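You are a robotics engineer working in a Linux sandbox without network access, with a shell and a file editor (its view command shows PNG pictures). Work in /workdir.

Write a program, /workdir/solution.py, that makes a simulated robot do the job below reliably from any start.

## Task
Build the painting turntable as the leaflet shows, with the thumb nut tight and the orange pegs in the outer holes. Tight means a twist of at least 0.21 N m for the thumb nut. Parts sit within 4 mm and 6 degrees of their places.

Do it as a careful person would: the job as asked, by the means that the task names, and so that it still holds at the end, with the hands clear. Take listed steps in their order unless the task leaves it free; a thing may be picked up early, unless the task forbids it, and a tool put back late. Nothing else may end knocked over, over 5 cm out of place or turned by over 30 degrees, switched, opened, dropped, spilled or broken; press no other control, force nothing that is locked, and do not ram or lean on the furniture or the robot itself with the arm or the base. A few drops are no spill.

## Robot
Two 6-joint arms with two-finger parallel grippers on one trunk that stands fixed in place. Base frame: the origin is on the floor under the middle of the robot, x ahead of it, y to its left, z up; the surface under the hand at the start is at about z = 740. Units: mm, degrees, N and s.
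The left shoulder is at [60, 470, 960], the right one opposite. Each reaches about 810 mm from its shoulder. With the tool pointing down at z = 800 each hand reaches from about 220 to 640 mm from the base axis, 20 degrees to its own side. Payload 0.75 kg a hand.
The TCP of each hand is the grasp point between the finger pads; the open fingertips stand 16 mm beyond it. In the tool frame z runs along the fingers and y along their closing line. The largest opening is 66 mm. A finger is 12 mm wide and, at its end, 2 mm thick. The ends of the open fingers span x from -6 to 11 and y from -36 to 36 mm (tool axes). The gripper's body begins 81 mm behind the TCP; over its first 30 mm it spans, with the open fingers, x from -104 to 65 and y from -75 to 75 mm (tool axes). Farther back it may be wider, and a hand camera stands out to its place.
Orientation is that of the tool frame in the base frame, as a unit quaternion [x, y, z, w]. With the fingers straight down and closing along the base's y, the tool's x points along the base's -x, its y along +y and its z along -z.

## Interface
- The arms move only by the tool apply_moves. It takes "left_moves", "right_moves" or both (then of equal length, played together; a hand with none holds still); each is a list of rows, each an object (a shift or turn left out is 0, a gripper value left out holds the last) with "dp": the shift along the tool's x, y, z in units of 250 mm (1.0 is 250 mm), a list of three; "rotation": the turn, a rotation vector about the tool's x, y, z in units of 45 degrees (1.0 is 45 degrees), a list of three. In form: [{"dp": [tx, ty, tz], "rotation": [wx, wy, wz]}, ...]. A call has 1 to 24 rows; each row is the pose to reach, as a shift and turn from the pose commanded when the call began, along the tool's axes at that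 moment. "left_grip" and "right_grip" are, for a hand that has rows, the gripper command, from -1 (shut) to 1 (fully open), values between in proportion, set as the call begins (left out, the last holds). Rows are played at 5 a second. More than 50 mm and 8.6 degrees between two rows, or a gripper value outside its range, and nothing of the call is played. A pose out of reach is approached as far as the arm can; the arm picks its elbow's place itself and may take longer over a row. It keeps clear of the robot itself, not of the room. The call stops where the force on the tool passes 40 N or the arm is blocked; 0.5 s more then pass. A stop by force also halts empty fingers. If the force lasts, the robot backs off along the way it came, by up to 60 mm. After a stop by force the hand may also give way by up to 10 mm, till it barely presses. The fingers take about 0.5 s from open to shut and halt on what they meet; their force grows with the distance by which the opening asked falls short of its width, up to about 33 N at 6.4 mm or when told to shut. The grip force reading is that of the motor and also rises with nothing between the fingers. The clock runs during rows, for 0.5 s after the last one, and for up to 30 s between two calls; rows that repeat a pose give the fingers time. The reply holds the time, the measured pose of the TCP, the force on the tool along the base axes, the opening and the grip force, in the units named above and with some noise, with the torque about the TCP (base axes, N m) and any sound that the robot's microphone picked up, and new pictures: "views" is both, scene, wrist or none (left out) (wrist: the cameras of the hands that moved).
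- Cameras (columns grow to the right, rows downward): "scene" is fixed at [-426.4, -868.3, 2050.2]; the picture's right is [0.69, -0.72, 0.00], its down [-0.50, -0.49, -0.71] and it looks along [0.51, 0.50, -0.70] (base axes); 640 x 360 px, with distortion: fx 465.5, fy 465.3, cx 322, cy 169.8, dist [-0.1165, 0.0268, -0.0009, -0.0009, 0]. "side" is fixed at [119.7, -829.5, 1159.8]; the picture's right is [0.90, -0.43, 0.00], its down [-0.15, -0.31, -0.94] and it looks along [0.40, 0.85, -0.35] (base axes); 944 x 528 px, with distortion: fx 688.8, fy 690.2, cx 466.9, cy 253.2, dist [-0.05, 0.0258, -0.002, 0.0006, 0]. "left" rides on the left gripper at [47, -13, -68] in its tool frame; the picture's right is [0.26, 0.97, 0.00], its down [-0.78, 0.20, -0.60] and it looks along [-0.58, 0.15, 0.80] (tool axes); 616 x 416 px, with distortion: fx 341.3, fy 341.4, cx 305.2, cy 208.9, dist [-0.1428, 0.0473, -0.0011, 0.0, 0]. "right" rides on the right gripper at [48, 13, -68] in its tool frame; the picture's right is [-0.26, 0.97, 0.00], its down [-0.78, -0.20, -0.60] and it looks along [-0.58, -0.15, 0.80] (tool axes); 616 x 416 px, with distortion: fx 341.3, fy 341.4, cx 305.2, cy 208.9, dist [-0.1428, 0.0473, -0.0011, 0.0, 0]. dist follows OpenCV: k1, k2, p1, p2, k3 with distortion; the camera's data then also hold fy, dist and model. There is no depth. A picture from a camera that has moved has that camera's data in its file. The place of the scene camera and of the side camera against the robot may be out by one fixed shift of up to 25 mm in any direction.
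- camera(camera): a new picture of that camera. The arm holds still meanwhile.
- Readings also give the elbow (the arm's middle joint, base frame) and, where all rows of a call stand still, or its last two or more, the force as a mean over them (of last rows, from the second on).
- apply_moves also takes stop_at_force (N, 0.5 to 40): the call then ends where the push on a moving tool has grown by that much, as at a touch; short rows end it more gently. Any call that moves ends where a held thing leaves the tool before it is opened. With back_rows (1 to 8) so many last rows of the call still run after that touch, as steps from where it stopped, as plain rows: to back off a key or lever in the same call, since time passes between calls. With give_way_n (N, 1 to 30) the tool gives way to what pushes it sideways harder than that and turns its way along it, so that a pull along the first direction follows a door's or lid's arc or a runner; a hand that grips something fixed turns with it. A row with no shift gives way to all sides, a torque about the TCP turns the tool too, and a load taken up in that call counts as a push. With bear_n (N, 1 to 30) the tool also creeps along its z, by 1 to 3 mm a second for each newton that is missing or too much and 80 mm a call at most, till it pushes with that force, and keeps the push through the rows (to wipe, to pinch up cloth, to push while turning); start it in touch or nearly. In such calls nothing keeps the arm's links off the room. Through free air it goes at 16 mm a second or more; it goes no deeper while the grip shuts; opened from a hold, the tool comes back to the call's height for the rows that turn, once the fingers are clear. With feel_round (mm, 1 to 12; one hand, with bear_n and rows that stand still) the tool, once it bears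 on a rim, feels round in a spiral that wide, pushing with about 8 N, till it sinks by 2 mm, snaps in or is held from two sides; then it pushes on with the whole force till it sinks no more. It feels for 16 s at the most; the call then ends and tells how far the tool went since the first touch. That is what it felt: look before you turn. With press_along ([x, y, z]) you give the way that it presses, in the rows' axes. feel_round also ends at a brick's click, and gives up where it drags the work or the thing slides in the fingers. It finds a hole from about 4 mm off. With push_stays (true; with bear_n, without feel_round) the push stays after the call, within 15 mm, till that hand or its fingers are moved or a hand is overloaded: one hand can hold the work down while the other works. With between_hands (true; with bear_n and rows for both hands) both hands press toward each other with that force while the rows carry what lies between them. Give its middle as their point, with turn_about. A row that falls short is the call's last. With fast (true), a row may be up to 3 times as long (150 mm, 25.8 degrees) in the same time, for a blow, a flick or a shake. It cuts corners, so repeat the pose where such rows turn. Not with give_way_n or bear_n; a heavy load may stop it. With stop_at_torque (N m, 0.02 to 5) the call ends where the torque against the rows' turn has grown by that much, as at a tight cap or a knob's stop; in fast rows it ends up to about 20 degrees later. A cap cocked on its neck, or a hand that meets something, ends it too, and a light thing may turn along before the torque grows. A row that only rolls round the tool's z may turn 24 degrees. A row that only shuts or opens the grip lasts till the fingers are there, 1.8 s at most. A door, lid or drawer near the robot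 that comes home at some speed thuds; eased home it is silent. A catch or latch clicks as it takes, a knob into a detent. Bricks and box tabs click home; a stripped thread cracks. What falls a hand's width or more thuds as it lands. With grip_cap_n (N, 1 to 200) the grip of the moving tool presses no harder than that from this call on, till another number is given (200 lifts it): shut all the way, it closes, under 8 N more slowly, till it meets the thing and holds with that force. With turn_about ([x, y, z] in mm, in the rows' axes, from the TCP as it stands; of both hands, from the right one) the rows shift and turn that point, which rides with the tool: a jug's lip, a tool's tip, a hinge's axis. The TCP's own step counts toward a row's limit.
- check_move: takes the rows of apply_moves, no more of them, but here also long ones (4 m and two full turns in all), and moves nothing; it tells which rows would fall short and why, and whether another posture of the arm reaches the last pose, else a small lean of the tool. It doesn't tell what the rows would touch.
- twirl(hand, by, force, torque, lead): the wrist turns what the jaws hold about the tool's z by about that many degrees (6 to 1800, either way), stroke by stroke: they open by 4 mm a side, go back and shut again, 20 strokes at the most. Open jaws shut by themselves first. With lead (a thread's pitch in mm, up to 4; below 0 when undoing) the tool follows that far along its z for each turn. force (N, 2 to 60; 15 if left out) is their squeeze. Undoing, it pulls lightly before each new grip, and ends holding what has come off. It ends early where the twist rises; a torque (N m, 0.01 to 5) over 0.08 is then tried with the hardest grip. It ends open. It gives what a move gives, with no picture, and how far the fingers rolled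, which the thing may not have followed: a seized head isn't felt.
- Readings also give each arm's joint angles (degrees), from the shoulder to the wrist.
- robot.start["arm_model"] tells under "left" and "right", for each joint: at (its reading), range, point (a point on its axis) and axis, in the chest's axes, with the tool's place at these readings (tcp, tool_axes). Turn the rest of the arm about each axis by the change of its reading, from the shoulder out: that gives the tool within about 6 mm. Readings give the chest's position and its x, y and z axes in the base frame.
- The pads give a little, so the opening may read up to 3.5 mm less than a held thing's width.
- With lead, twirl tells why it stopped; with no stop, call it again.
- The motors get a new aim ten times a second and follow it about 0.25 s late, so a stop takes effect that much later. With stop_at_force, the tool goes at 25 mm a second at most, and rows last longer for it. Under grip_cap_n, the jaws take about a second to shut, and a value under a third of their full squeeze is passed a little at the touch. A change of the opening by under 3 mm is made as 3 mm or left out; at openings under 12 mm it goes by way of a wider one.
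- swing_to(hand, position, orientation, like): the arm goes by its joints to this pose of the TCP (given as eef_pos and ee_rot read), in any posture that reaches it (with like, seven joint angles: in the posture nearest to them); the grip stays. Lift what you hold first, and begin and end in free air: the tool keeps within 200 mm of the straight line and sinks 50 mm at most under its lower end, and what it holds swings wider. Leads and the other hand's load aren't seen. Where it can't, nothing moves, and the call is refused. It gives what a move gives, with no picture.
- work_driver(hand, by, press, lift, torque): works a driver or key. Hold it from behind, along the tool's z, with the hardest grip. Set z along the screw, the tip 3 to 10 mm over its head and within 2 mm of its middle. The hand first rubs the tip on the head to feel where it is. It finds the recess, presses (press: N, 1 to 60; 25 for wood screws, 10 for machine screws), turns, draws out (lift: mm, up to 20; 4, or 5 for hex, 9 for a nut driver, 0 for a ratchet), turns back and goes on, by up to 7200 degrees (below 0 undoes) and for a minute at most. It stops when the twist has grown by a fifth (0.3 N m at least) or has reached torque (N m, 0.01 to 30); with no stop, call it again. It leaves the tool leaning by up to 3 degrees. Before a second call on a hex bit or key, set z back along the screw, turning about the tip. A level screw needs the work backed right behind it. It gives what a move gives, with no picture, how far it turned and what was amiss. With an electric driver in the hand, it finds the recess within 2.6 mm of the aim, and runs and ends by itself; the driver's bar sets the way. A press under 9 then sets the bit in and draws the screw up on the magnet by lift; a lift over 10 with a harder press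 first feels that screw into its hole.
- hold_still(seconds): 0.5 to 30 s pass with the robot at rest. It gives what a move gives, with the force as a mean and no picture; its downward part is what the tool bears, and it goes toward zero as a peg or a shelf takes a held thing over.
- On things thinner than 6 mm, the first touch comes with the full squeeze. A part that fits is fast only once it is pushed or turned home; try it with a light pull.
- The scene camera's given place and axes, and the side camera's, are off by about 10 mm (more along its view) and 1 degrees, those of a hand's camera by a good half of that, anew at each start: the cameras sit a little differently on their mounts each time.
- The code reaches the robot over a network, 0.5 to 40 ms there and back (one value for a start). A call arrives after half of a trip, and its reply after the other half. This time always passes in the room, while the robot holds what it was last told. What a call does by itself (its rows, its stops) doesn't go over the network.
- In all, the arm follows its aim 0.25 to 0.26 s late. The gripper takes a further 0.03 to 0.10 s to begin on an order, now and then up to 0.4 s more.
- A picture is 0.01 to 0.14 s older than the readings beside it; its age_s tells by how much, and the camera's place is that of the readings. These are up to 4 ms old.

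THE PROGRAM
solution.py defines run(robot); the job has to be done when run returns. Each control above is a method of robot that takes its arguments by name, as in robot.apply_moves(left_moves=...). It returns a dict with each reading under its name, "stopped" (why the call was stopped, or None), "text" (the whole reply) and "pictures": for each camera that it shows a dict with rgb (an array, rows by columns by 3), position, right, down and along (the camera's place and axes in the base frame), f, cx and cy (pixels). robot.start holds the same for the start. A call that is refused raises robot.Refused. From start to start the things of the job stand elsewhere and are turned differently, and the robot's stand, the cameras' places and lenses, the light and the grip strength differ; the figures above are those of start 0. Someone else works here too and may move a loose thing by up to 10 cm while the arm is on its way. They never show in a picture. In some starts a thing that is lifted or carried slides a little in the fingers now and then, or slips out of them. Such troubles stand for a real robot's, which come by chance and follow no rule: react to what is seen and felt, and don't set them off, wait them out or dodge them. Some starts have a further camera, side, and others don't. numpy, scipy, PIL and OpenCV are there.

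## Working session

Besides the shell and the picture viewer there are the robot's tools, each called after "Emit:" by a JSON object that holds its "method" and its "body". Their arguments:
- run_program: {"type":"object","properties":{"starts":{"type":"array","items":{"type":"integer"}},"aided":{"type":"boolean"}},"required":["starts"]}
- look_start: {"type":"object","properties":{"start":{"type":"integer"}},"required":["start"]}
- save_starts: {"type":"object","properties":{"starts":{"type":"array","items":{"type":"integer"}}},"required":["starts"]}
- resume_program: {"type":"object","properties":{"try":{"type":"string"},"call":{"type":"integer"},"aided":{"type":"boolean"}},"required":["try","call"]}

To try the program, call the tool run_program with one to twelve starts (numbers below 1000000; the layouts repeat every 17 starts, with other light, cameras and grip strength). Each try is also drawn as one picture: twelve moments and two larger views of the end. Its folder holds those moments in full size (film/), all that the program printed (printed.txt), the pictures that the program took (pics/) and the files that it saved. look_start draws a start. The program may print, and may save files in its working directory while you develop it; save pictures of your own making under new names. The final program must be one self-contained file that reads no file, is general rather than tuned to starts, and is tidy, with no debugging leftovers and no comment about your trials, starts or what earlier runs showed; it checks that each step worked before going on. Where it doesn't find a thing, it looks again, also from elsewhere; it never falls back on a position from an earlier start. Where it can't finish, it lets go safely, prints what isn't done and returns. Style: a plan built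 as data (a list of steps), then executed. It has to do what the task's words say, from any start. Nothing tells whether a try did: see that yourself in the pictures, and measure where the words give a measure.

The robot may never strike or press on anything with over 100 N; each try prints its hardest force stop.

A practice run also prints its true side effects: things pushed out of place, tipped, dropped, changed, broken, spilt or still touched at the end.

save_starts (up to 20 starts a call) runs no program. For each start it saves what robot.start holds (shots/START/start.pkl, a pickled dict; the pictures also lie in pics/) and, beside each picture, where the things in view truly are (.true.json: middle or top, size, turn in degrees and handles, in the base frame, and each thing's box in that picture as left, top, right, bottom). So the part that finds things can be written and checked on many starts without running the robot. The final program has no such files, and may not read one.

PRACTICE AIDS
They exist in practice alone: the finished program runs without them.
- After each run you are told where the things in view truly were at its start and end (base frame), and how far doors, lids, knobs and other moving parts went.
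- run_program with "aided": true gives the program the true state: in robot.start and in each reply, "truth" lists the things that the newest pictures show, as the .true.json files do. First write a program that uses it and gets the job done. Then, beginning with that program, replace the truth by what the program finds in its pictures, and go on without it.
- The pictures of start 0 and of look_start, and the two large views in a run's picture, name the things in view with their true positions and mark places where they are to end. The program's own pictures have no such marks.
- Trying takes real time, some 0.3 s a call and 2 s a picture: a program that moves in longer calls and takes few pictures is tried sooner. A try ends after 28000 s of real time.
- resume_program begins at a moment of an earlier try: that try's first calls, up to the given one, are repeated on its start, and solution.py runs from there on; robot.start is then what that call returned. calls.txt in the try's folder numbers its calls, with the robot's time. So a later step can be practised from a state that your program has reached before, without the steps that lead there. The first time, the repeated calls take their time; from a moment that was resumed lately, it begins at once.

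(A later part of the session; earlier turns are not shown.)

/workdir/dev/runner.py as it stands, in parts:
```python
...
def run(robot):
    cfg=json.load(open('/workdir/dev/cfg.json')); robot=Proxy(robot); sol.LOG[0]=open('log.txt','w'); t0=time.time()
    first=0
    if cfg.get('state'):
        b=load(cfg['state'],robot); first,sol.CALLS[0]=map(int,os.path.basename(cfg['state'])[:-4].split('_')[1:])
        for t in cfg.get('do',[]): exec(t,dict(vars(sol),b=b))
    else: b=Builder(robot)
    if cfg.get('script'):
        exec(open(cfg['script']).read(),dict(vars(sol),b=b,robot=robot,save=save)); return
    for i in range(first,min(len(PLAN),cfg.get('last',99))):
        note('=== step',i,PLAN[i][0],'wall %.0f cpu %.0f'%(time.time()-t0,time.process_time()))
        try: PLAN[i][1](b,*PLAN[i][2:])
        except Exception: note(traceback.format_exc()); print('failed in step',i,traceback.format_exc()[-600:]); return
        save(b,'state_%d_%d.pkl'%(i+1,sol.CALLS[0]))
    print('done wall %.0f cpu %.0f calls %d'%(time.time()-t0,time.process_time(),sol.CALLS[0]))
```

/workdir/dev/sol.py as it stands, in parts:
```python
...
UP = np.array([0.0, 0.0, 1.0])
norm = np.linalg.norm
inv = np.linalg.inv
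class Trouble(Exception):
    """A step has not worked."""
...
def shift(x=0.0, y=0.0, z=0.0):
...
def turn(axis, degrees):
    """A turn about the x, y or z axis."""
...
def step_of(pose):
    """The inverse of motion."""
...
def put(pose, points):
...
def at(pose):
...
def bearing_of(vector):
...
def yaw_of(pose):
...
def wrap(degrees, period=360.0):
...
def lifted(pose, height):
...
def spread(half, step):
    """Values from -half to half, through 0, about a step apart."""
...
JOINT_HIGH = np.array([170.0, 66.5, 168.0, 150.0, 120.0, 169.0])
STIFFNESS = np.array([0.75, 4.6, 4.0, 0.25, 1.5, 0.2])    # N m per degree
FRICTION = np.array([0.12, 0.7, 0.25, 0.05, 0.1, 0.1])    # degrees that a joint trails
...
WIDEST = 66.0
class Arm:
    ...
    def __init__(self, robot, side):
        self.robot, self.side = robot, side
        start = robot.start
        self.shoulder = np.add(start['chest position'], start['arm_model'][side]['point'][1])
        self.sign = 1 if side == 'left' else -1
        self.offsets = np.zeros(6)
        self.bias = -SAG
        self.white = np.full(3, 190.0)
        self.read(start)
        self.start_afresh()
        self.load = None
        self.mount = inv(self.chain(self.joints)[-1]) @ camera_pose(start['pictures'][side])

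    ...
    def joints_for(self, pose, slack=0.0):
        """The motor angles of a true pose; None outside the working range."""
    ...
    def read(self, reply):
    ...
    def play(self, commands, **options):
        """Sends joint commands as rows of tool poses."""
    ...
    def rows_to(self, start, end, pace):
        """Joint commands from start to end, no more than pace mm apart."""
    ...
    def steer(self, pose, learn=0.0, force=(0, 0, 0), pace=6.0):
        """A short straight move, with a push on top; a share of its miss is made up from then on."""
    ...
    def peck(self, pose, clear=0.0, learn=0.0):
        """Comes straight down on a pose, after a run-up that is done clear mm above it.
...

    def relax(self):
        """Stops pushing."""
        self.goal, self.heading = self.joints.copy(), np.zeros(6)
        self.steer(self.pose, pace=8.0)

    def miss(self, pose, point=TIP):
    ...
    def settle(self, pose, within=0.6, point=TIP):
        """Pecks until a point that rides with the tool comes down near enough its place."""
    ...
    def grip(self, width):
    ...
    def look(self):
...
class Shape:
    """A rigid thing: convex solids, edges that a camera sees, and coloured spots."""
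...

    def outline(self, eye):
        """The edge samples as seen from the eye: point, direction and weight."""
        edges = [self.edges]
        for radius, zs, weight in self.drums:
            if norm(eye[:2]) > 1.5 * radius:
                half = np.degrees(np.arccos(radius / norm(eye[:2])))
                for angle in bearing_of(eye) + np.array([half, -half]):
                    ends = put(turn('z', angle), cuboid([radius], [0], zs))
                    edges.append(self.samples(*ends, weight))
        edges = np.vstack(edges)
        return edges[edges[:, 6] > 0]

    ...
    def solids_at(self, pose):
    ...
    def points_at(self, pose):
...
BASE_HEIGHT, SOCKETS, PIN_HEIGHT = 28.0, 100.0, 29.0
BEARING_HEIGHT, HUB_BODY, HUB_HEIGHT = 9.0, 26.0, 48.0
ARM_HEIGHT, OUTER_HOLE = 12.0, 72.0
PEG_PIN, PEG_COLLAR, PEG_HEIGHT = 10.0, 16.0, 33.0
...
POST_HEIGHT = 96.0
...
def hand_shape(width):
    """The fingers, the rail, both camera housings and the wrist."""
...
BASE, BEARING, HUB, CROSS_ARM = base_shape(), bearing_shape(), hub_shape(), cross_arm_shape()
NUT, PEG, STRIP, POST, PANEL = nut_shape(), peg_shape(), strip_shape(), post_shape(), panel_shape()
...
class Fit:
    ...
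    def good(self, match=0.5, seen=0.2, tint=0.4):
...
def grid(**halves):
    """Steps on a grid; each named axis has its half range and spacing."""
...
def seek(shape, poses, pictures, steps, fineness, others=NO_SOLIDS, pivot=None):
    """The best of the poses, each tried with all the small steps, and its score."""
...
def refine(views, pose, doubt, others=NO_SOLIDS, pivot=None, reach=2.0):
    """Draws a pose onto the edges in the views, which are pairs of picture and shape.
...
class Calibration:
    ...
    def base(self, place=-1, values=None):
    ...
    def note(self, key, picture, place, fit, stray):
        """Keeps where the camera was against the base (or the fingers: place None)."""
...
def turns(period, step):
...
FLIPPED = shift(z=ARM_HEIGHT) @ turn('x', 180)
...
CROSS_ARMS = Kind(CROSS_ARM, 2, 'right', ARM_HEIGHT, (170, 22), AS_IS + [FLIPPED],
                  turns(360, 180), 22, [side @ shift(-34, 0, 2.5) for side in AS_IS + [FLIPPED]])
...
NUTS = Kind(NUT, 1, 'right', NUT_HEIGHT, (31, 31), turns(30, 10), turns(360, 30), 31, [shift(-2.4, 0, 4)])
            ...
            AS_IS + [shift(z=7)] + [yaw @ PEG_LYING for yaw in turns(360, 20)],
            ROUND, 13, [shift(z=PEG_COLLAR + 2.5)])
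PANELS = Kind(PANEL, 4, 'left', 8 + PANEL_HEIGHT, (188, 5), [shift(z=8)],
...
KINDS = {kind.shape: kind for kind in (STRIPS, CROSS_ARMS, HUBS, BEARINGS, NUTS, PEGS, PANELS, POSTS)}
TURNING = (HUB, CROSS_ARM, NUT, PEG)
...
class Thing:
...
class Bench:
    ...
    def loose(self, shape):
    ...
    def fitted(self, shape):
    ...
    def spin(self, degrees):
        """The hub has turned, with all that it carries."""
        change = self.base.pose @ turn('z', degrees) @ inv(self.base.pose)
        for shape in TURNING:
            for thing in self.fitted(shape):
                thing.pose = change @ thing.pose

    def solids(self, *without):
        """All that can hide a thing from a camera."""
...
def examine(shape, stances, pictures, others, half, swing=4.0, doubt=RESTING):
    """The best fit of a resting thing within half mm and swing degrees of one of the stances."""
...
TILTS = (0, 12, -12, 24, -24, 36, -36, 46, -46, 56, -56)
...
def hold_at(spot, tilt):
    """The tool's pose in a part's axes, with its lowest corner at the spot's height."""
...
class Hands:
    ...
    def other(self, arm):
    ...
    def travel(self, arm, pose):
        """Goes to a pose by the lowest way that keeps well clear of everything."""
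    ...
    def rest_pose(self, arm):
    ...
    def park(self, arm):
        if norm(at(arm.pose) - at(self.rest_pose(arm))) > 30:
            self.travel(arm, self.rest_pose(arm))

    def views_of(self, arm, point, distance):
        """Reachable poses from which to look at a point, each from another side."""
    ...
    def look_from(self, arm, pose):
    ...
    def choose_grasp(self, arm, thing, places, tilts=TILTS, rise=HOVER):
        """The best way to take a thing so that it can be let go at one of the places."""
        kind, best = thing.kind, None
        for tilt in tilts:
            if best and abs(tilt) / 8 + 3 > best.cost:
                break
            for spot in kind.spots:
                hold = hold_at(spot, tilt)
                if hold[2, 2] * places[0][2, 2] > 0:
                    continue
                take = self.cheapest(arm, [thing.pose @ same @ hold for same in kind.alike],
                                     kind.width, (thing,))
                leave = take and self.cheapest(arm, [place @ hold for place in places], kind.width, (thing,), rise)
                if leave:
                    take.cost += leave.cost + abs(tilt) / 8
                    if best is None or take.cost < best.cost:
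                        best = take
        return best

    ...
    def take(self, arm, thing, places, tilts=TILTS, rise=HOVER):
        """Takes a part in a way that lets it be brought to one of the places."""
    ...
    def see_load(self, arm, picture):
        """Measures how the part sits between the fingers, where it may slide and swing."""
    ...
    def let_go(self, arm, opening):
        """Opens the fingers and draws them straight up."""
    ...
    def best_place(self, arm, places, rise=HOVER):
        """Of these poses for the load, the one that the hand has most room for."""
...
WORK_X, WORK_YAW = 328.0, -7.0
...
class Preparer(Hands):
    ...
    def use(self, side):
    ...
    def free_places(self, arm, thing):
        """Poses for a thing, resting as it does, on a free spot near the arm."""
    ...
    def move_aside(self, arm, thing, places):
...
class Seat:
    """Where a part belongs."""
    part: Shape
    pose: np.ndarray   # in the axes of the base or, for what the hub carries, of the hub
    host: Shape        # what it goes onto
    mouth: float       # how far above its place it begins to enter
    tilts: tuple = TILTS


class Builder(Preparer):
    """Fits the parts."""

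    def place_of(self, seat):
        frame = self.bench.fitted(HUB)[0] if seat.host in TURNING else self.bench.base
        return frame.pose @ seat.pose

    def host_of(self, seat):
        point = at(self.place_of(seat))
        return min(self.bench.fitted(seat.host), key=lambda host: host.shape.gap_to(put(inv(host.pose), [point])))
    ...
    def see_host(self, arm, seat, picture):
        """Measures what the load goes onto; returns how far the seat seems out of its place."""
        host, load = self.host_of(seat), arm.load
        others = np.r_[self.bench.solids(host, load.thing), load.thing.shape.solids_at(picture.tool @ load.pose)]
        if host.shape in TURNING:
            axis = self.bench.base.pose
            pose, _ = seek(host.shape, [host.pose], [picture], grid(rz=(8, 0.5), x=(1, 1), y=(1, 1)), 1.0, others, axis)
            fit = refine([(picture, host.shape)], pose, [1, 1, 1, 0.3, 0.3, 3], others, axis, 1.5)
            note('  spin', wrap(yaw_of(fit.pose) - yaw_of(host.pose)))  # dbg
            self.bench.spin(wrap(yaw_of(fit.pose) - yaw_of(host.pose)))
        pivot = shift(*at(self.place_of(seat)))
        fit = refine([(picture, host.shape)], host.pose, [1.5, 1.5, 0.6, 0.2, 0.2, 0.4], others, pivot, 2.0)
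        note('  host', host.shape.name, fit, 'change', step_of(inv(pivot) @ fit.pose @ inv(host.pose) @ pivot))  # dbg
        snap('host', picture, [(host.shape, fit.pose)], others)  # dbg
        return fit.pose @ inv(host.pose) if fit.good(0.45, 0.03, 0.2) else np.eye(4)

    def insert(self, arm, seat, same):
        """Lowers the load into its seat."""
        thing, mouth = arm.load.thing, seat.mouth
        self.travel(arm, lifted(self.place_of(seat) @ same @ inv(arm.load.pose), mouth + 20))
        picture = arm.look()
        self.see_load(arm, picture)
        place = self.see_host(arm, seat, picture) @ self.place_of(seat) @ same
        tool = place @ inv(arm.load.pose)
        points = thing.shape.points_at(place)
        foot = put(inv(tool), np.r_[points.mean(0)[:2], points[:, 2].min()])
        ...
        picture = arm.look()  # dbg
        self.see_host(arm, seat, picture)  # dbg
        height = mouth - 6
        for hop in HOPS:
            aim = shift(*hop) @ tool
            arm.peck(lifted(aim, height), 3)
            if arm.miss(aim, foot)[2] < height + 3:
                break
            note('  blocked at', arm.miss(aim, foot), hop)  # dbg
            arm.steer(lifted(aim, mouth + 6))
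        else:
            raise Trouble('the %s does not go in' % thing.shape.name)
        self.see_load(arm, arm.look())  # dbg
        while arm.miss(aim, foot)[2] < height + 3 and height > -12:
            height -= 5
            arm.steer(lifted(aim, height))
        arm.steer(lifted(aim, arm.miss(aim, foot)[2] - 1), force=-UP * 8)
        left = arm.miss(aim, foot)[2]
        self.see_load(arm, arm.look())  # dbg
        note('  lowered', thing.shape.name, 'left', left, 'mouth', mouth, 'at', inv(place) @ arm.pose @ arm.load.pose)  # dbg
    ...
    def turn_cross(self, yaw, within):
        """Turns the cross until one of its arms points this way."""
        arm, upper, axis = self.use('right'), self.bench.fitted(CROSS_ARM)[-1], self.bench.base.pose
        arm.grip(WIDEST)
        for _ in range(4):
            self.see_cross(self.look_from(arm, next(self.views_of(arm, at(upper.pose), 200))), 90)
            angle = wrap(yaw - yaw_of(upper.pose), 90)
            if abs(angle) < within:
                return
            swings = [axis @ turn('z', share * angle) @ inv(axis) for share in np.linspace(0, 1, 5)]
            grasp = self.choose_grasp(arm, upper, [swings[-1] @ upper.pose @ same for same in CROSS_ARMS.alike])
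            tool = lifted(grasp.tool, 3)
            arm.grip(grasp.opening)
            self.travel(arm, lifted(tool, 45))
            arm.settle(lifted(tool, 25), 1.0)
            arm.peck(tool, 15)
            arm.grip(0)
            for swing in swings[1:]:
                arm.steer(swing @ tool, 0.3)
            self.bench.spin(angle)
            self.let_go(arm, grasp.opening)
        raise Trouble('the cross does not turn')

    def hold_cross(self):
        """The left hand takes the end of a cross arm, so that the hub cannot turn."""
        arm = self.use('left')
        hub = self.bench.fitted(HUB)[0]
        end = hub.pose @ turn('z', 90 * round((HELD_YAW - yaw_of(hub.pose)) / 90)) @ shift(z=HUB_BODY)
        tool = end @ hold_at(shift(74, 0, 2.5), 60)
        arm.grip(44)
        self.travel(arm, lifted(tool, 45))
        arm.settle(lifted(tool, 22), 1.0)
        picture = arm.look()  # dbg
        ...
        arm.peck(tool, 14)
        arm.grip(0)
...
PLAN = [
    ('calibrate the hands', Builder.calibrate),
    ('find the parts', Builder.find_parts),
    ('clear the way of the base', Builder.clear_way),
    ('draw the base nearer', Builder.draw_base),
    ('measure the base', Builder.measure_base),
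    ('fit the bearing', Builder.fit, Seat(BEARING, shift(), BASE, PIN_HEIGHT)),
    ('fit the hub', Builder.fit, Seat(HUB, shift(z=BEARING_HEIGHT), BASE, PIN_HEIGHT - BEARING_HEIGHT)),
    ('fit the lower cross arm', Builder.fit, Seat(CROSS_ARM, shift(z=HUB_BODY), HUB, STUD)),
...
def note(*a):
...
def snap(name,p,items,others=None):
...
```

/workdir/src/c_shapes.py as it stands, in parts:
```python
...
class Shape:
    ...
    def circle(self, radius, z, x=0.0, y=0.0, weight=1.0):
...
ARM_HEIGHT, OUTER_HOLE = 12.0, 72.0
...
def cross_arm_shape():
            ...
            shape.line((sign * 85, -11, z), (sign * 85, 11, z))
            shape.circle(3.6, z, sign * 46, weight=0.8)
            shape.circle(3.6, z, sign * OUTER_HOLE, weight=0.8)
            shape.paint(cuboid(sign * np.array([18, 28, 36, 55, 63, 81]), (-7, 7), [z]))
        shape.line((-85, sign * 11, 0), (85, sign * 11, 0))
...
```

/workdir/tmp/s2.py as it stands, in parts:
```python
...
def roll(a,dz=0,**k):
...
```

View /workdir/start0/pics/000_side.png

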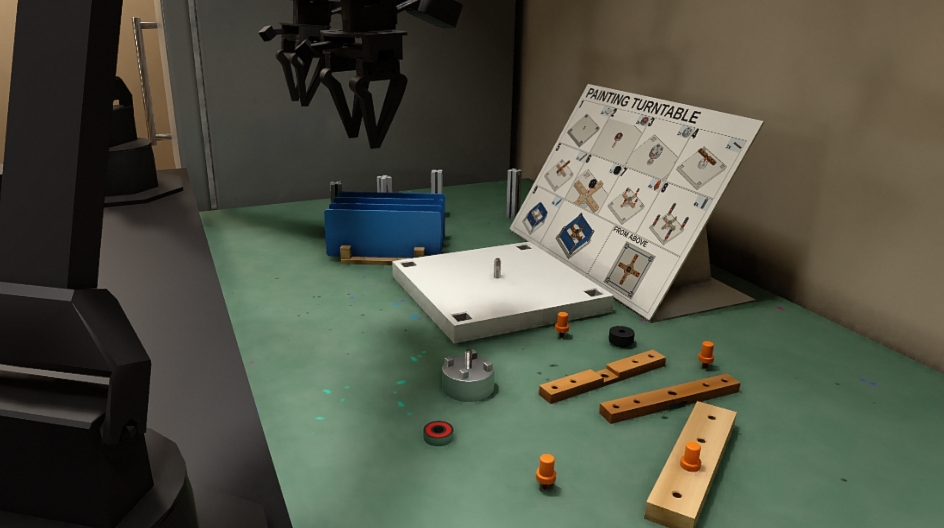

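```bash
cd /workdir; git init -q 2>/dev/null; cp -r src tmp/src_v1; python3 - <<'E'
import re
p='/workdir/src/c_shapes.py'; s=open(p).read()
s=s.replace("""            shape.circle(3.6, z, sign * 46, weight=0.8)
            shape.circle(3.6, z, sign * OUTER_HOLE, weight=0.8)
""","""            for x, radius in itertools.product((46, OUTER_HOLE), (3.2, 4.6)):
                sunk = (4.6 - radius) * (1 if z == 0 else -1)
                shape.circle(radius, z + sunk, sign * x, weight=0.5)
""")
open(p,'w').write(s)
E
ls runs/031_start5 runs/031_start5/snaps runs/026_start5/snaps runs/025_start5; cat runs/031_start5/printed.txt | tail -20; tail -5 runs/031_start5/calls.txt; grep -v '      \. ' runs/026_start5/log.txt | tail -70
```

```text
runs/025_start5:
calls.txt
film
film.png
log.txt
pics
printed.txt
snaps
solution.py
state_4_168.pkl
state_5_189.pkl
state_6_224.pkl
state_7_258.pkl

runs/026_start5/snaps:
0261_see_cross_arm.jpg
0264_see_cross_arm.jpg
0271_load_cross_arm.jpg
0273_host.jpg
0273_load_cross_arm.jpg
0276_host.jpg
0278_load_cross_arm.jpg
0284_load_cross_arm.jpg
0290_see_cross_arm.jpg
0293_see_cross_arm.jpg
0299_see_cross_arm.jpg
0306_load_cross_arm.jpg
0308_host.jpg
0308_load_cross_arm.jpg
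0312_host.jpg
0314_load_cross_arm.jpg
0319_load_cross_arm.jpg
0325_see_cross_arm.jpg

runs/031_start5:
calls.txt
film
film.png
log.txt
pics
printed.txt
snaps
solution.py
state_9_542.pkl

runs/031_start5/snaps:
0404_nut.jpg
0404_nut.pkl
0412_nut.jpg
0412_nut.pkl
0420_nut.jpg
0420_nut.pkl
0428_nut.jpg
0428_nut.pkl
0442_nut.jpg
0442_nut.pkl
0456_nut.jpg
0456_nut.pkl
0470_nut.jpg
0470_nut.pkl
0484_nut.jpg
0484_nut.pkl
0498_nut.jpg
0498_nut.pkl
0512_nut.jpg
0512_nut.pkl
0526_nut.jpg
0526_nut.pkl
0540_nut.jpg
0540_nut.pkl
552 985.2 s apply_moves
553 985.9 s apply_moves
554 986.6 s apply_moves
555 987.5 s apply_moves
556 988.2 s apply_moves
 258 === step 7 fit the lower cross arm wall 0 cpu 1
 258   grasp cross arm (448.5 -212.8 736.4 y160.8 l0.0) tool (418.6 -202.4 754.7 y160.8 l180.0) cost 6.06 opening 44
 259   travel right 0 2.80 12.30
 261   see cross arm [(449.8 -211.8 740.1 y161.0 l0.0) m0.93 s0.90 t0.91] moved [1.3 1.  3.7]
 264   see cross arm [(449.4 -211.6 740.4 y161.1 l0.0) m0.89 s0.89 t0.86] moved [-0.4  0.2  0.3]
 267   shut 21.20 28.70 error [-0.75 -0.02 -0.06 -0.11 -0.09 -0.16]
 271   load cross arm [(448.1 -211.5 778.5 y160.9 l0.3) m0.90 s0.79 t0.76] change [ 0.26 -0.01 -0.77 -0.38 -0.2  -0.15] or 0.90 [ 0.3 -0.  -0.8 -0.4 -0.2 -0.1] width 21.20
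 271   travel right 870 3.00 17.00
 273   load cross arm [(332.2 45.8 844.2 y175.5 l0.4) m0.90 s0.80 t0.49] change [-0.52 -0.03  0.25 -0.11  0.09  0.07] or 0.90 [-0.6 -0.   0.4 -0.1  0.   0.1] width 21.20
 273   spin -1.32
 273   host hub [(332.6 45.2 777.3 y-5.7 l0.0) m0.81 s0.09 t1.00] change [ 1.11 -0.42  0.08  0.01  0.01  0.01]
 276   spin -4.16
 276   host hub [(332.2 45.2 777.3 y-9.8 l0.0) m0.73 s0.11 t0.00] change [ 0.65 -0.5   0.14 -0.01 -0.    0.05]
 278   load cross arm [(331.8 46.4 819.4 y174.4 l0.1) m0.90 s0.80 t0.55] change [-0.08  0.01  0.04 -0.08  0.    0.01] or 0.90 [-0.1  0.   0.  -0.1  0.   0. ] width 21.20
 284   load cross arm [(331.3 46.9 804.2 y174.3 l0.4) m0.86 s0.80 t0.50] change [-0.01  0.01 -0.08 -0.09 -0.22  0.08] or 0.86 [-0.   0.  -0.1 -0.1 -0.2  0.1] width 21.20
 284   lowered cross arm left 2.75 mouth 24.00 at (1.5 -1.5 2.9 y-0.0 l0.4)
 290   see cross arm [(331.6 46.7 803.6 y-5.6 l0.0) m0.92 s0.85 t0.83] moved [0.  1.  2.4]
 290 fitted cross arm (-0.1 1.0 2.4 y4.3 l0.0)
 290 === step 8 fit the upper cross arm wall 32 cpu 6
 290   grasp cross arm (678.6 -299.7 750.8 y164.9 l180.0) tool (645.4 -290.7 758.3 y164.9 l168.0) cost 6.49 opening 44
 291   travel right 870 5.00 25.00
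 293   see cross arm [(678.9 -298.7 752.5 y165.0 l180.0) m0.94 s0.79 t0.42] moved [0.4 1.  1.7]
 299   see cross arm [(679.0 -298.6 752.4 y165.0 l180.0) m0.95 s0.84 t0.45] moved [ 0.   0.1 -0.1]
 302   shut 21.20 29.20 error [ 0.65 -0.48  0.96  0.18  0.13  0.13]
 306   load cross arm [(680.0 -296.9 790.7 y165.3 l179.0) m0.92 s0.76 t0.43] change [-0.64 -0.   -0.42 -0.54 -0.07  0.43] or 0.92 [-0.7 -0.  -0.4 -0.5 -0.1  0.4] width 21.20
 306   travel right 870 2.10 11.90
 308   load cross arm [(332.7 47.9 857.9 y-99.4 l179.1) m0.60 s0.77 t0.36] change [ 0.04 -0.07 -0.66 -0.24  0.59  0.03] or 0.89 [-0.6 -0.1  1.  -0.2  3.6 -0. ] width 21.20
 308   spin 7.87
 308   host hub [(331.9 46.0 777.3 y-2.0 l0.0) m0.49 s0.18 t0.64] change [ 0.36  0.33  0.05 -0.    0.01  0.  ]
 312   spin 1.71
 312   host hub [(331.8 44.8 777.1 y-0.3 l0.0) m0.32 s0.12 t1.00] change [ 0.3  -0.86 -0.15  0.   -0.    0.04]
 314   load cross arm [(331.9 45.9 824.9 y-92.0 l179.9) m0.92 s0.77 t0.53] change [ 0.09  0.01 -0.13 -0.02  0.11  0.01] or 0.90 [-0.8  0.   0.1 -0.1  0.2  0. ] width 21.20
 319   load cross arm [(330.8 46.4 816.2 y-91.8 l178.7) m0.90 s0.77 t0.51] change [-0.12 -0.01 -0.1   0.03 -1.42 -0.14] or 0.89 [-0.9 -0.   0.2 -0.  -1.3 -0.1] width 21.20
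 319   lowered cross arm left 1.93 mouth 18.00 at (-0.4 1.1 -2.9 y-0.2 l1.3)
 325   see cross arm [(332.1 49.1 815.2 y88.0 l180.0) m0.94 s0.78 t0.74] moved [0.6 3.4 2. ]
 325 fitted cross arm (3.4 0.6 -2.0 y1.7 l0.0)
```

```bash
cd /workdir; cat > src/i_fitting.py <<'E'


# ---------------------------------------------------------------- building

HELD_YAW = 105.0
HOPS = [(*(0.8 * np.sqrt(n) * np.array([np.cos(2.4 * n), np.sin(2.4 * n)])), 0) for n in range(10)]
SEATED = [1.5, 1.5, 2.0, 2.0, 2.0, 3.0]
SNUG, TIGHT = 0.14, 0.40    # N m as the wrist reads them, with its own friction


@dataclass(eq=False)
class Seat:
    """Where a part belongs."""
    part: Shape
    pose: np.ndarray   # in the axes of the base or, for what the hub carries, of the hub
    mouth: float       # how far above its place it begins to enter
    tilts: tuple = TILTS

    @property
    def on_hub(self):
        return self.part in TURNING[1:]


class Builder(Preparer):
    """Fits the parts."""

    def posts_of(self, seat):
        point = put(self.bench.base.pose, at(seat.pose))
        return sorted(self.bench.fitted(POST), key=lambda post: norm(at(post.pose) - point))[:2]

    def place_of(self, seat):
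        frame = self.bench.fitted(HUB)[0] if seat.on_hub else self.bench.base
        place = frame.pose @ seat.pose
        if seat.part is PANEL:
            a, b = [put(inv(place) @ post.pose, UP * POST_HEIGHT) * (1, 1, 0) for post in self.posts_of(seat)]
            place = place @ shift(*(a + b) / 2) @ turn('z', wrap(bearing_of(b - a), 180))
        return place

    def fetch(self, arm, seat):
        """Takes a part for a seat, by way of a free spot if need be."""
        things = [thing for thing in self.bench.loose(seat.part) if thing.pose[2, 2] * seat.pose[2, 2] > -0.5]
        thing = min(things, key=lambda thing: norm(at(thing.pose) - arm.shoulder))
        task = [self.place_of(seat) @ same for same in thing.kind.alike], seat.tilts, seat.mouth + 22
        if self.choose_grasp(arm, thing, *task) is None:
            spots = [spot for spot in self.free_places(arm, thing)[::2]
                     if self.choose_grasp(arm, Thing(thing.shape, spot), *task)]
            self.move_aside(arm, thing, spots)
        self.take(arm, thing, *task)

    def see_host(self, arm, seat, picture):
        """Measures what the load goes onto; returns how far the seat seems out of its place."""
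        load, pivot = arm.load, shift(*at(self.place_of(seat)))
        held = load.thing.shape.solids_at(picture.tool @ load.pose)
        if seat.on_hub and self.bench.fitted(CROSS_ARM):
            host, others = self.bench.cross(), np.r_[self.bench.solids(load.thing, *self.bench.turning()), held]
            self.see_cross(picture, 8, others)
            host = self.bench.cross()
        else:
            host = self.bench.base
            if seat.part is PANEL:
                host = min(self.posts_of(seat), key=lambda post: put(inv(picture.tool), at(post.pose))[0])
                pivot = shift(*put(host.pose, UP * POST_HEIGHT))
            others = np.r_[self.bench.solids(load.thing, host), held]
        fit = refine([(picture, host.shape)], host.pose, [1.5, 1.5, 0.6, 0.2, 0.2, 0.4], others, pivot, 2.0)
        note('  host', host.shape.name, fit, 'change', step_of(inv(pivot) @ fit.pose @ inv(host.pose) @ pivot))  # dbg
        snap('host', picture, [(host.shape, fit.pose), (load.thing.shape, picture.tool @ load.pose)], others)  # dbg
        return fit.pose @ inv(host.pose) if fit.good(0.45, 0.03, 0.2) else np.eye(4)

    def line_up(self, arm, seat, same):
        """The tool's pose that has the load in its seat, and the load's foot in the tool's axes."""
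        picture = arm.look()
        self.see_load(arm, picture)
        place = self.see_host(arm, seat, picture) @ self.place_of(seat) @ same
        tool, points = place @ inv(arm.load.pose), seat.part.points_at(place)
        return tool, put(inv(tool), np.r_[points.mean(0)[:2], points[:, 2].min()])

    def press(self, arm, tool, foot, force):
        """Bears down where the load stands; returns how far above its place it stays."""
        arm.steer(lifted(tool, arm.miss(tool, foot)[2] - 1), force=-UP * force)
        return arm.miss(tool, foot)[2]

    def insert(self, arm, seat, same):
        """Lowers the load into its seat."""
        mouth = seat.mouth
        self.travel(arm, lifted(self.place_of(seat) @ same @ inv(arm.load.pose), mouth + 20))
        for hop in HOPS:
            tool, foot = self.line_up(arm, seat, same)
            tool, height = shift(*hop) @ tool, mouth - 7
            arm.settle(lifted(tool, mouth + 5), 0.5, foot)
            self.line_up(arm, seat, same)  # dbg
            arm.peck(lifted(tool, height), 4)
            if arm.miss(tool, foot)[2] < mouth - 4 or self.press(arm, tool, foot, 3) < mouth - 4:
                break
            note('  blocked at', arm.miss(tool, foot), np.round(hop, 1))  # dbg
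            self.line_up(arm, seat, same)  # dbg
            arm.steer(lifted(tool, mouth + 12))
        else:
            raise Trouble('the %s does not go in' % seat.part.name)
        while height > -12 and arm.miss(tool, foot)[2] < height + 4:
            height -= 5
            arm.steer(lifted(tool, height))
        left = self.press(arm, tool, foot, 10)
        self.see_load(arm, arm.look())  # dbg
        note('  lowered', seat.part.name, 'left', left, 'mouth', mouth, 'at', inv(self.place_of(seat) @ same) @ arm.pose @ arm.load.pose)  # dbg
        arm.steer(lifted(tool, left - 1))

    def see_seated(self, thing, pictures):
        others = self.bench.solids(thing)
        fit = examine(thing.shape, [thing.pose], pictures, others, 2, doubt=SEATED)
        note('fitted', thing.shape.name, fit, 'off', step_of(inv(thing.pose) @ fit.pose).round(1))  # dbg
        snap('fitted ' + thing.shape.name, pictures[-1], [(thing.shape, fit.pose)], others)  # dbg
        return fit

    def fit(self, seat):
        kind = KINDS[seat.part]
        arm = self.use(kind.side)
        if seat.on_hub:
            self.look_at_cross(arm)
        if seat.part is PANEL:
            self.look_at_posts(arm, self.posts_of(seat))
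        self.fetch(arm, seat)
        thing = arm.load.thing
        place, opening = self.best_place(arm, [self.place_of(seat) @ same for same in kind.alike], seat.mouth + 22)
        self.insert(arm, seat, inv(self.place_of(seat)) @ place)
        self.let_go(arm, opening)
        thing.pose, thing.fitted = self.place_of(seat), True
        self.see_seated(thing, [arm.look()])

    def look_at_posts(self, arm, posts):
        """Measures how the posts lean in their sockets."""
        for post in posts:
            top = put(post.pose, UP * POST_HEIGHT)
            picture, others = self.look_from(arm, next(self.views_of(arm, top, 160))), self.bench.solids(post)
            pose, _ = seek(POST, [post.pose], [picture], grid(rx=(3, 0.5), ry=(3, 0.5)), 0.8, others, post.pose)
            fit = refine([(picture, POST)], pose, [0.4, 0.4, 0.5, 2, 2, 2], others, pose, 1.5)
            note('  post', fit, 'top', put(inv(self.bench.base.pose) @ fit.pose, UP * POST_HEIGHT).round(1))  # dbg
            snap('post', picture, [(POST, fit.pose)], others)  # dbg
            if fit.good():
                post.pose = fit.pose

    # -- the cross and its nut

    def see_cross(self, picture, swing, others):
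        """Measures how the hub is turned, with all that it carries."""
        cross, axis = self.bench.cross(), self.bench.base.pose
        turned = [axis @ turn('z', angle) @ inv(axis) @ cross.pose for angle in spread(swing, 4)]
        pose, _ = seek(cross.shape, turned, [picture], grid(rz=(2, 0.7), x=(2, 1), y=(2, 1)), 1.0, others, axis)
        fit = refine([(picture, cross.shape)], pose, [1, 1, 1, 0.3, 0.3, 3], others, axis, 1.5)
        note('  cross', fit, 'spin', wrap(yaw_of(fit.pose) - yaw_of(cross.pose)))  # dbg
        snap('cross', picture, [(cross.shape, fit.pose)], others)  # dbg
        if fit.good(0.5, 0.05):
            self.bench.spin(wrap(yaw_of(fit.pose) - yaw_of(cross.pose)))
        return fit.good(0.5, 0.05)

    def look_at_cross(self, arm):
        arm.grip(WIDEST)
        for pose in self.views_of(arm, put(self.bench.base.pose, UP * 40), 200):
            if self.see_cross(self.look_from(arm, pose), 44, self.bench.solids(*self.bench.turning())):
                return
        raise Trouble('the hub is not seen')

    def turn_cross(self, yaw, within):
        """Turns the cross until one of its arms points this way."""
        arm, upper, axis = self.use('right'), self.bench.fitted(CROSS_ARM)[-1], self.bench.base.pose
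        for _ in range(4):
            self.look_at_cross(arm)
            angle = wrap(yaw - yaw_of(upper.pose), 90)
            if abs(angle) < within:
                return
            swings = [axis @ turn('z', share * angle) @ inv(axis) for share in np.linspace(0, 1, 5)]
            grasp = self.choose_grasp(arm, upper, [swings[-1] @ upper.pose @ same for same in CROSS_ARMS.alike])
            tool = lifted(grasp.tool, 3)
            arm.grip(grasp.opening)
            self.travel(arm, lifted(tool, 45))
            arm.settle(lifted(tool, 25), 1.0)
            arm.peck(tool, 15)
            arm.grip(0)
            for swing in swings[1:]:
                arm.steer(swing @ tool, 0.3)
            self.bench.spin(angle)
            self.let_go(arm, grasp.opening)
        raise Trouble('the cross does not turn')

    def square_cross(self):
        self.turn_cross(yaw_of(self.bench.base.pose), 2.0)

    def hold_cross(self):
        """The left hand takes the end of a cross arm, so that the hub cannot turn."""
        self.turn_cross(HELD_YAW, 6.0)
        arm, hub = self.use('left'), self.bench.fitted(HUB)[0]
        end = hub.pose @ turn('z', 90 * round((HELD_YAW - yaw_of(hub.pose)) / 90)) @ shift(z=HUB_BODY)
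        tool = end @ hold_at(shift(74, 0, 0), 60)
        arm.grip(44)
        self.travel(arm, lifted(tool, 47))
        arm.settle(lifted(tool, 24), 1.0)
        arm.peck(tool, 16)
        arm.grip(0)
        note('  holds', arm.width, arm.joints)  # dbg
        if abs(arm.width - CROSS_ARMS.width) > 4:
            self.let_go(arm, 44)
            raise Trouble('the left hand has missed the cross')
        arm.clamp = Thing(hand_shape(22), arm.pose)
        self.bench.things.append(arm.clamp)

    def free_cross(self):
        arm = self.arms['left']
        self.bench.things.remove(arm.clamp)
        arm.clamp = None
        self.let_go(arm, 44)

    def stroke_start(self, arm, tools):
        """Of these poses, the one from which the wrist has half a turn clear of the left hand."""
        return min(tools, key=lambda tool: abs(arm.joints_for(tool, slack=200)[5] + 125))

    def start_nut(self, seat):
        """Sets the nut on the stud and turns it until a light pull does not lift it."""
        arm = self.use('right')
        self.fetch(arm, seat)
        nut, place = arm.load.thing, self.place_of(seat)
        same = inv(place) @ self.stroke_start(arm, [place @ same @ inv(arm.load.pose) for same in NUTS.alike]) @ arm.load.pose
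        for hop in HOPS:
            self.travel(arm, lifted(self.place_of(seat) @ same @ inv(arm.load.pose), seat.mouth + 20))
            tool, foot = self.line_up(arm, seat, same)
            tool = shift(*hop) @ tool
            arm.settle(lifted(tool, seat.mouth + 5), 0.5, foot)
            arm.peck(lifted(tool, seat.mouth - 5), 3)
            note('  nut rests', arm.miss(tool, foot))  # dbg
            arm.roll(180)
            before = arm.pose
            arm.steer(before, force=UP * 10)
            rise = arm.miss(before)[2]
            note('  nut pulled', rise, arm.force)  # dbg
            arm.steer(before)
            if rise < 3:
                self.let_go(arm, 44)
                nut.pose, nut.fitted = self.place_of(seat), True
                return
            self.rise(arm, 20)
        raise Trouble('the nut does not take the thread')

    def tighten_nut(self):
        arm, nut = self.use('right'), self.bench.fitted(NUT)[0]
        tool = self.stroke_start(arm, [nut.pose @ same @ hold_at(shift(-2.4, 0, 8), 0) for same in NUTS.alike])
        for _ in range(20):
            arm.grip(44)
            self.travel(arm, lifted(tool, 22))
            arm.peck(tool, 8, learn=0.5)
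            arm.grip(0)
            if abs(arm.width - NUTS.width) > 4:
                raise Trouble('the nut is not on the stud')
            turned, twists = 0.0, [0.0]
            while turned < 179 and np.mean(twists[-2:]) < TIGHT:
                angle = min(180 - turned, 30 if max(twists) < SNUG else 5)
                twists.append(arm.roll(angle))
                turned += angle
            note('  stroke', turned, np.round(twists[1:], 2), arm.width, arm.miss(tool).round(1))  # dbg
            arm.roll(arm.joints[5] - arm.command[5])
            arm.grip(44)
            self.rise(arm, 22)
            if np.mean(twists[-2:]) >= TIGHT:
                return
        raise Trouble('the nut does not get tight')


# ---------------------------------------------------------------- the plan

SOCKET_DEPTH = 20.0
CROSS_TOP = HUB_BODY + ARM_HEIGHT
STUD = HUB_HEIGHT - HUB_BODY
PLAN = [
    ('calibrate the hands', Builder.calibrate),
    ('find the parts', Builder.find_parts),
    ('clear the way of the base', Builder.clear_way),
    ('draw the base nearer', Builder.draw_base),
    ('measure the base', Builder.measure_base),
    ('fit the bearing', Builder.fit, Seat(BEARING, shift(), PIN_HEIGHT)),
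    ('fit the hub', Builder.fit,
     Seat(HUB, shift(z=BEARING_HEIGHT) @ turn('z', HELD_YAW - WORK_YAW), PIN_HEIGHT - BEARING_HEIGHT)),
    ('fit the lower cross arm', Builder.fit, Seat(CROSS_ARM, shift(z=HUB_BODY), STUD)),
    ('fit the upper cross arm', Builder.fit, Seat(CROSS_ARM, shift(z=HUB_BODY) @ turn('z', 90) @ FLIPPED, STUD)),
    ('hold the cross', Builder.hold_cross),
    ('start the thumb nut', Builder.start_nut, Seat(NUT, shift(z=CROSS_TOP), STUD - ARM_HEIGHT, (0,))),
    ('tighten the thumb nut', Builder.tighten_nut),
    ('let go of the cross', Builder.free_cross),
    *[('fit peg %d' % number, Builder.fit, Seat(PEG, yaw @ shift(OUTER_HOLE, 0, CROSS_TOP - PEG_PIN), PEG_PIN))
      for number, yaw in enumerate(turns(360, 90), 1)],
    ('square the cross with the base', Builder.square_cross),
    *[('fit post %d' % number, Builder.fit, Seat(POST, shift(x * SOCKETS, y * SOCKETS, -SOCKET_DEPTH), SOCKET_DEPTH))
      for number, (x, y) in enumerate([(1, -1), (-1, -1), (1, 1), (-1, 1)], 1)],
    *[('fit panel %d' % number, Builder.fit, Seat(PANEL, turn('z', yaw) @ shift(0, -SOCKETS), POST_HEIGHT - SOCKET_DEPTH))
      for number, yaw in enumerate([0, 90, 270, 180], 1)],
]
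E
python3 - <<'E'
p='/workdir/src/b_arm.py'; s=open(p).read()
s=s.replace("""        self.load = None
""","""        self.load = self.clamp = None
""")
s=s.replace("""    def relax(self):""","""    def roll(self, angle):
        \"\"\"Turns the wrist alone; returns the twist that it then meets, in N m.\"\"\"
        self.play(self.rows_to(self.command, self.command + angle * np.eye(6)[5], 32.0), give_way_n=30)
        self.goal[5] = self.joints[5]
        return (self.reply[self.side + '_ft_torque'][2] + STIFFNESS[5] * (self.command - self.joints)[5]) / 2

    def relax(self):""")
s=s.replace("0.25, 1.5, 0.2])","0.25, 1.5, 0.15])")
open(p,'w').write(s)
p='/workdir/src/f_finding.py'; s=open(p).read()
s=s.replace("""        for shape in TURNING:
            for thing in self.fitted(shape):
                thing.pose = change @ thing.pose
""","""        for thing in self.turning():
            thing.pose = change @ thing.pose

    def turning(self):
        return [thing for shape in TURNING for thing in self.fitted(shape)]

    def cross(self):
        \"\"\"The hub with all that it carries, as one thing.\"\"\"
        frame, shape = self.fitted(HUB)[0].pose, Shape('cross', 'wood')
        for thing in self.turning():
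            shape.join(thing.shape, inv(frame) @ thing.pose)
        return Thing(shape, frame)
""")
s=s.replace("ROUND, 13, [shift(z=PEG_COLLAR + 2.5)])","ROUND, 13, [shift(z=PEG_COLLAR + 4.5)])")
open(p,'w').write(s)
p='/workdir/src/c_shapes.py'; s=open(p).read()
s=s.replace("""    def outline(self, eye):""","""    def join(self, other, pose):
        self.solids = np.r_[self.solids, other.solids_at(pose)]
        self.skin = np.r_[self.skin, put(pose, other.skin)]
        points, directions, weights = np.split(other.edges, [3, 6], 1)
        self.edges = np.r_[self.edges, np.c_[put(pose, points), directions @ pose[:3, :3].T, weights]]

    def outline(self, eye):""")
open(p,'w').write(s)
p='/workdir/src/g_handling.py'; s=open(p).read()
s=s.replace("""        if norm(at(arm.pose) - at(self.rest_pose(arm))) > 30:""","""        if not arm.clamp and norm(at(arm.pose) - at(self.rest_pose(arm))) > 30:""")
s=s.replace("""                if hold[2, 2] * places[0][2, 2] > 0:
                    continue
""","""                if (places[0] @ hold)[2, 2] > 0:
                    continue
""")
open(p,'w').write(s)
p='/workdir/dev/runner.py'; s=open(p).read()
s=s.replace("""        for t in cfg.get('do',[])""","""        first=cfg.get('first',first)
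        for a in b.arms.values(): a.__dict__.setdefault('clamp',None)
        for t in cfg.get('do',[])""")
open(p,'w').write(s)
E
python3 build.py; echo '{"state":"/workdir/runs/025_start5/state_5_189.pkl","first":18}' > dev/cfg.json; cd dev; python3 -c "
import sol
for i,p in enumerate(sol.PLAN): print(i,p[0])"
```

```text
0 calibrate the hands
1 find the parts
2 clear the way of the base
3 draw the base nearer
4 measure the base
5 fit the bearing
6 fit the hub
7 fit the lower cross arm
8 fit the upper cross arm
9 hold the cross
10 start the thumb nut
11 tighten the thumb nut
12 let go of the cross
13 fit peg 1
14 fit peg 2
15 fit peg 3
16 fit peg 4
17 square the cross with the base
18 fit post 1
19 fit post 2
20 fit post 3
21 fit post 4
22 fit panel 1
23 fit panel 2
24 fit panel 3
25 fit panel 4
```

Emit:
{"method": "resume_program", "body": {"try": "025_start5", "call": 189}}

```text
start 5: the program ran to its end; ended at 620 s after 152 calls; force stops 0; side effects: none; picture: runs/032_start5/film.png
truly, at the start (base frame, mm): ball bearing middle [398.0, 79.0, 744.0], turned 139.0 degrees; turntable hub middle [290.0, -99.0, 764.0], turned -37.0 degrees; cross arm middle [452.0, -211.0, 746.0], turned -19.0 degrees; cross arm middle [682.0, -297.0, 746.0], turned -15.0 degrees; canvas peg middle [411.0, -319.0, 756.0], turned 104.0 degrees; grooved post middle [458.0, 407.0, 788.0], turned -81.0 degrees; splash panel middle [471.0, 308.0, 788.0], turned 11.0 degrees; canvas peg middle [418.0, -372.0, 756.0], turned -11.0 degrees; grooved post middle [624.0, 318.0, 788.0], turned -72.0 degrees; splash panel middle [478.0, 273.0, 788.0], turned 11.0 degrees; canvas peg middle [549.0, -140.0, 756.0], turned -7.0 degrees; grooved post middle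 [659.0, 256.0, 788.0], turned -86.0 degrees; splash panel middle [485.0, 237.0, 788.0], turned 11.0 degrees; canvas peg middle [637.0, -160.0, 756.0], turned -155.0 degrees; grooved post middle [654.0, 420.0, 788.0], turned -106.0 degrees; splash panel middle [491.0, 202.0, 788.0], turned 11.0 degrees
truly, at the end (base frame, mm): ball bearing middle [271.0, -176.0, 744.0], turned 4.0 degrees; turntable hub middle [321.0, -300.0, 764.0], turned -59.0 degrees; cross arm middle [452.0, -211.0, 746.0], turned -19.0 degrees; cross arm middle [682.0, -297.0, 746.0], turned -15.0 degrees; canvas peg middle [411.0, -319.0, 756.0], turned 104.0 degrees; grooved post middle [424.0, -62.0, 800.0], turned -5.0 degrees; splash panel middle [471.0, 308.0, 788.0], turned 11.0 degrees; canvas peg middle [418.0, -372.0, 756.0], turned -11.0 degrees; grooved post middle [225.0, -46.0, 800.0], turned 176.0 degrees; splash panel middle [478.0, 273.0, 788.0], turned 11.0 degrees; canvas peg middle [549.0, -140.0, 756.0], turned -7.0 degrees; grooved post middle [241.0, 153.0, 800.0], turned 85.0 degrees; splash panel middle [485.0, 237.0, 788.0], turned 11.0 degrees; canvas peg middle [637.0, -160.0, 756.0], turned -155.0 degrees; grooved post middle [440.0, 138.0, 800.0], turned 175.0 degrees; splash panel middle [491.0, 202.0, 788.0], turned 11.0 degrees
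failed in step 22 
  File "/workdir/dev/runner.py", line 43, in run
    try: PLAN[i][1](b,*PLAN[i][2:])
         ~~~~~~~~~~^^^^^^^^^^^^^^^^
  File "/workdir/dev/sol.py", line 1743, in fit
    self.fetch(arm, seat)
    ~~~~~~~~~~^^^^^^^^^^^
  File "/workdir/dev/sol.py", line 1670, in fetch
    self.take(arm, thing, *task)
    ~~~~~~~~~^^^^^^^^^^^^^^^^^^^
  File "/workdir/dev/sol.py", line 1394, in take
    self.lose(thing)
    ~~~~~~~~~^^^^^^^
  File "/workdir/dev/sol.py", line 1378, in lose
    raise Trouble('the %s was not where it had been' % thing.shape.name)
sol.Trouble: the panel was not where it had been
```

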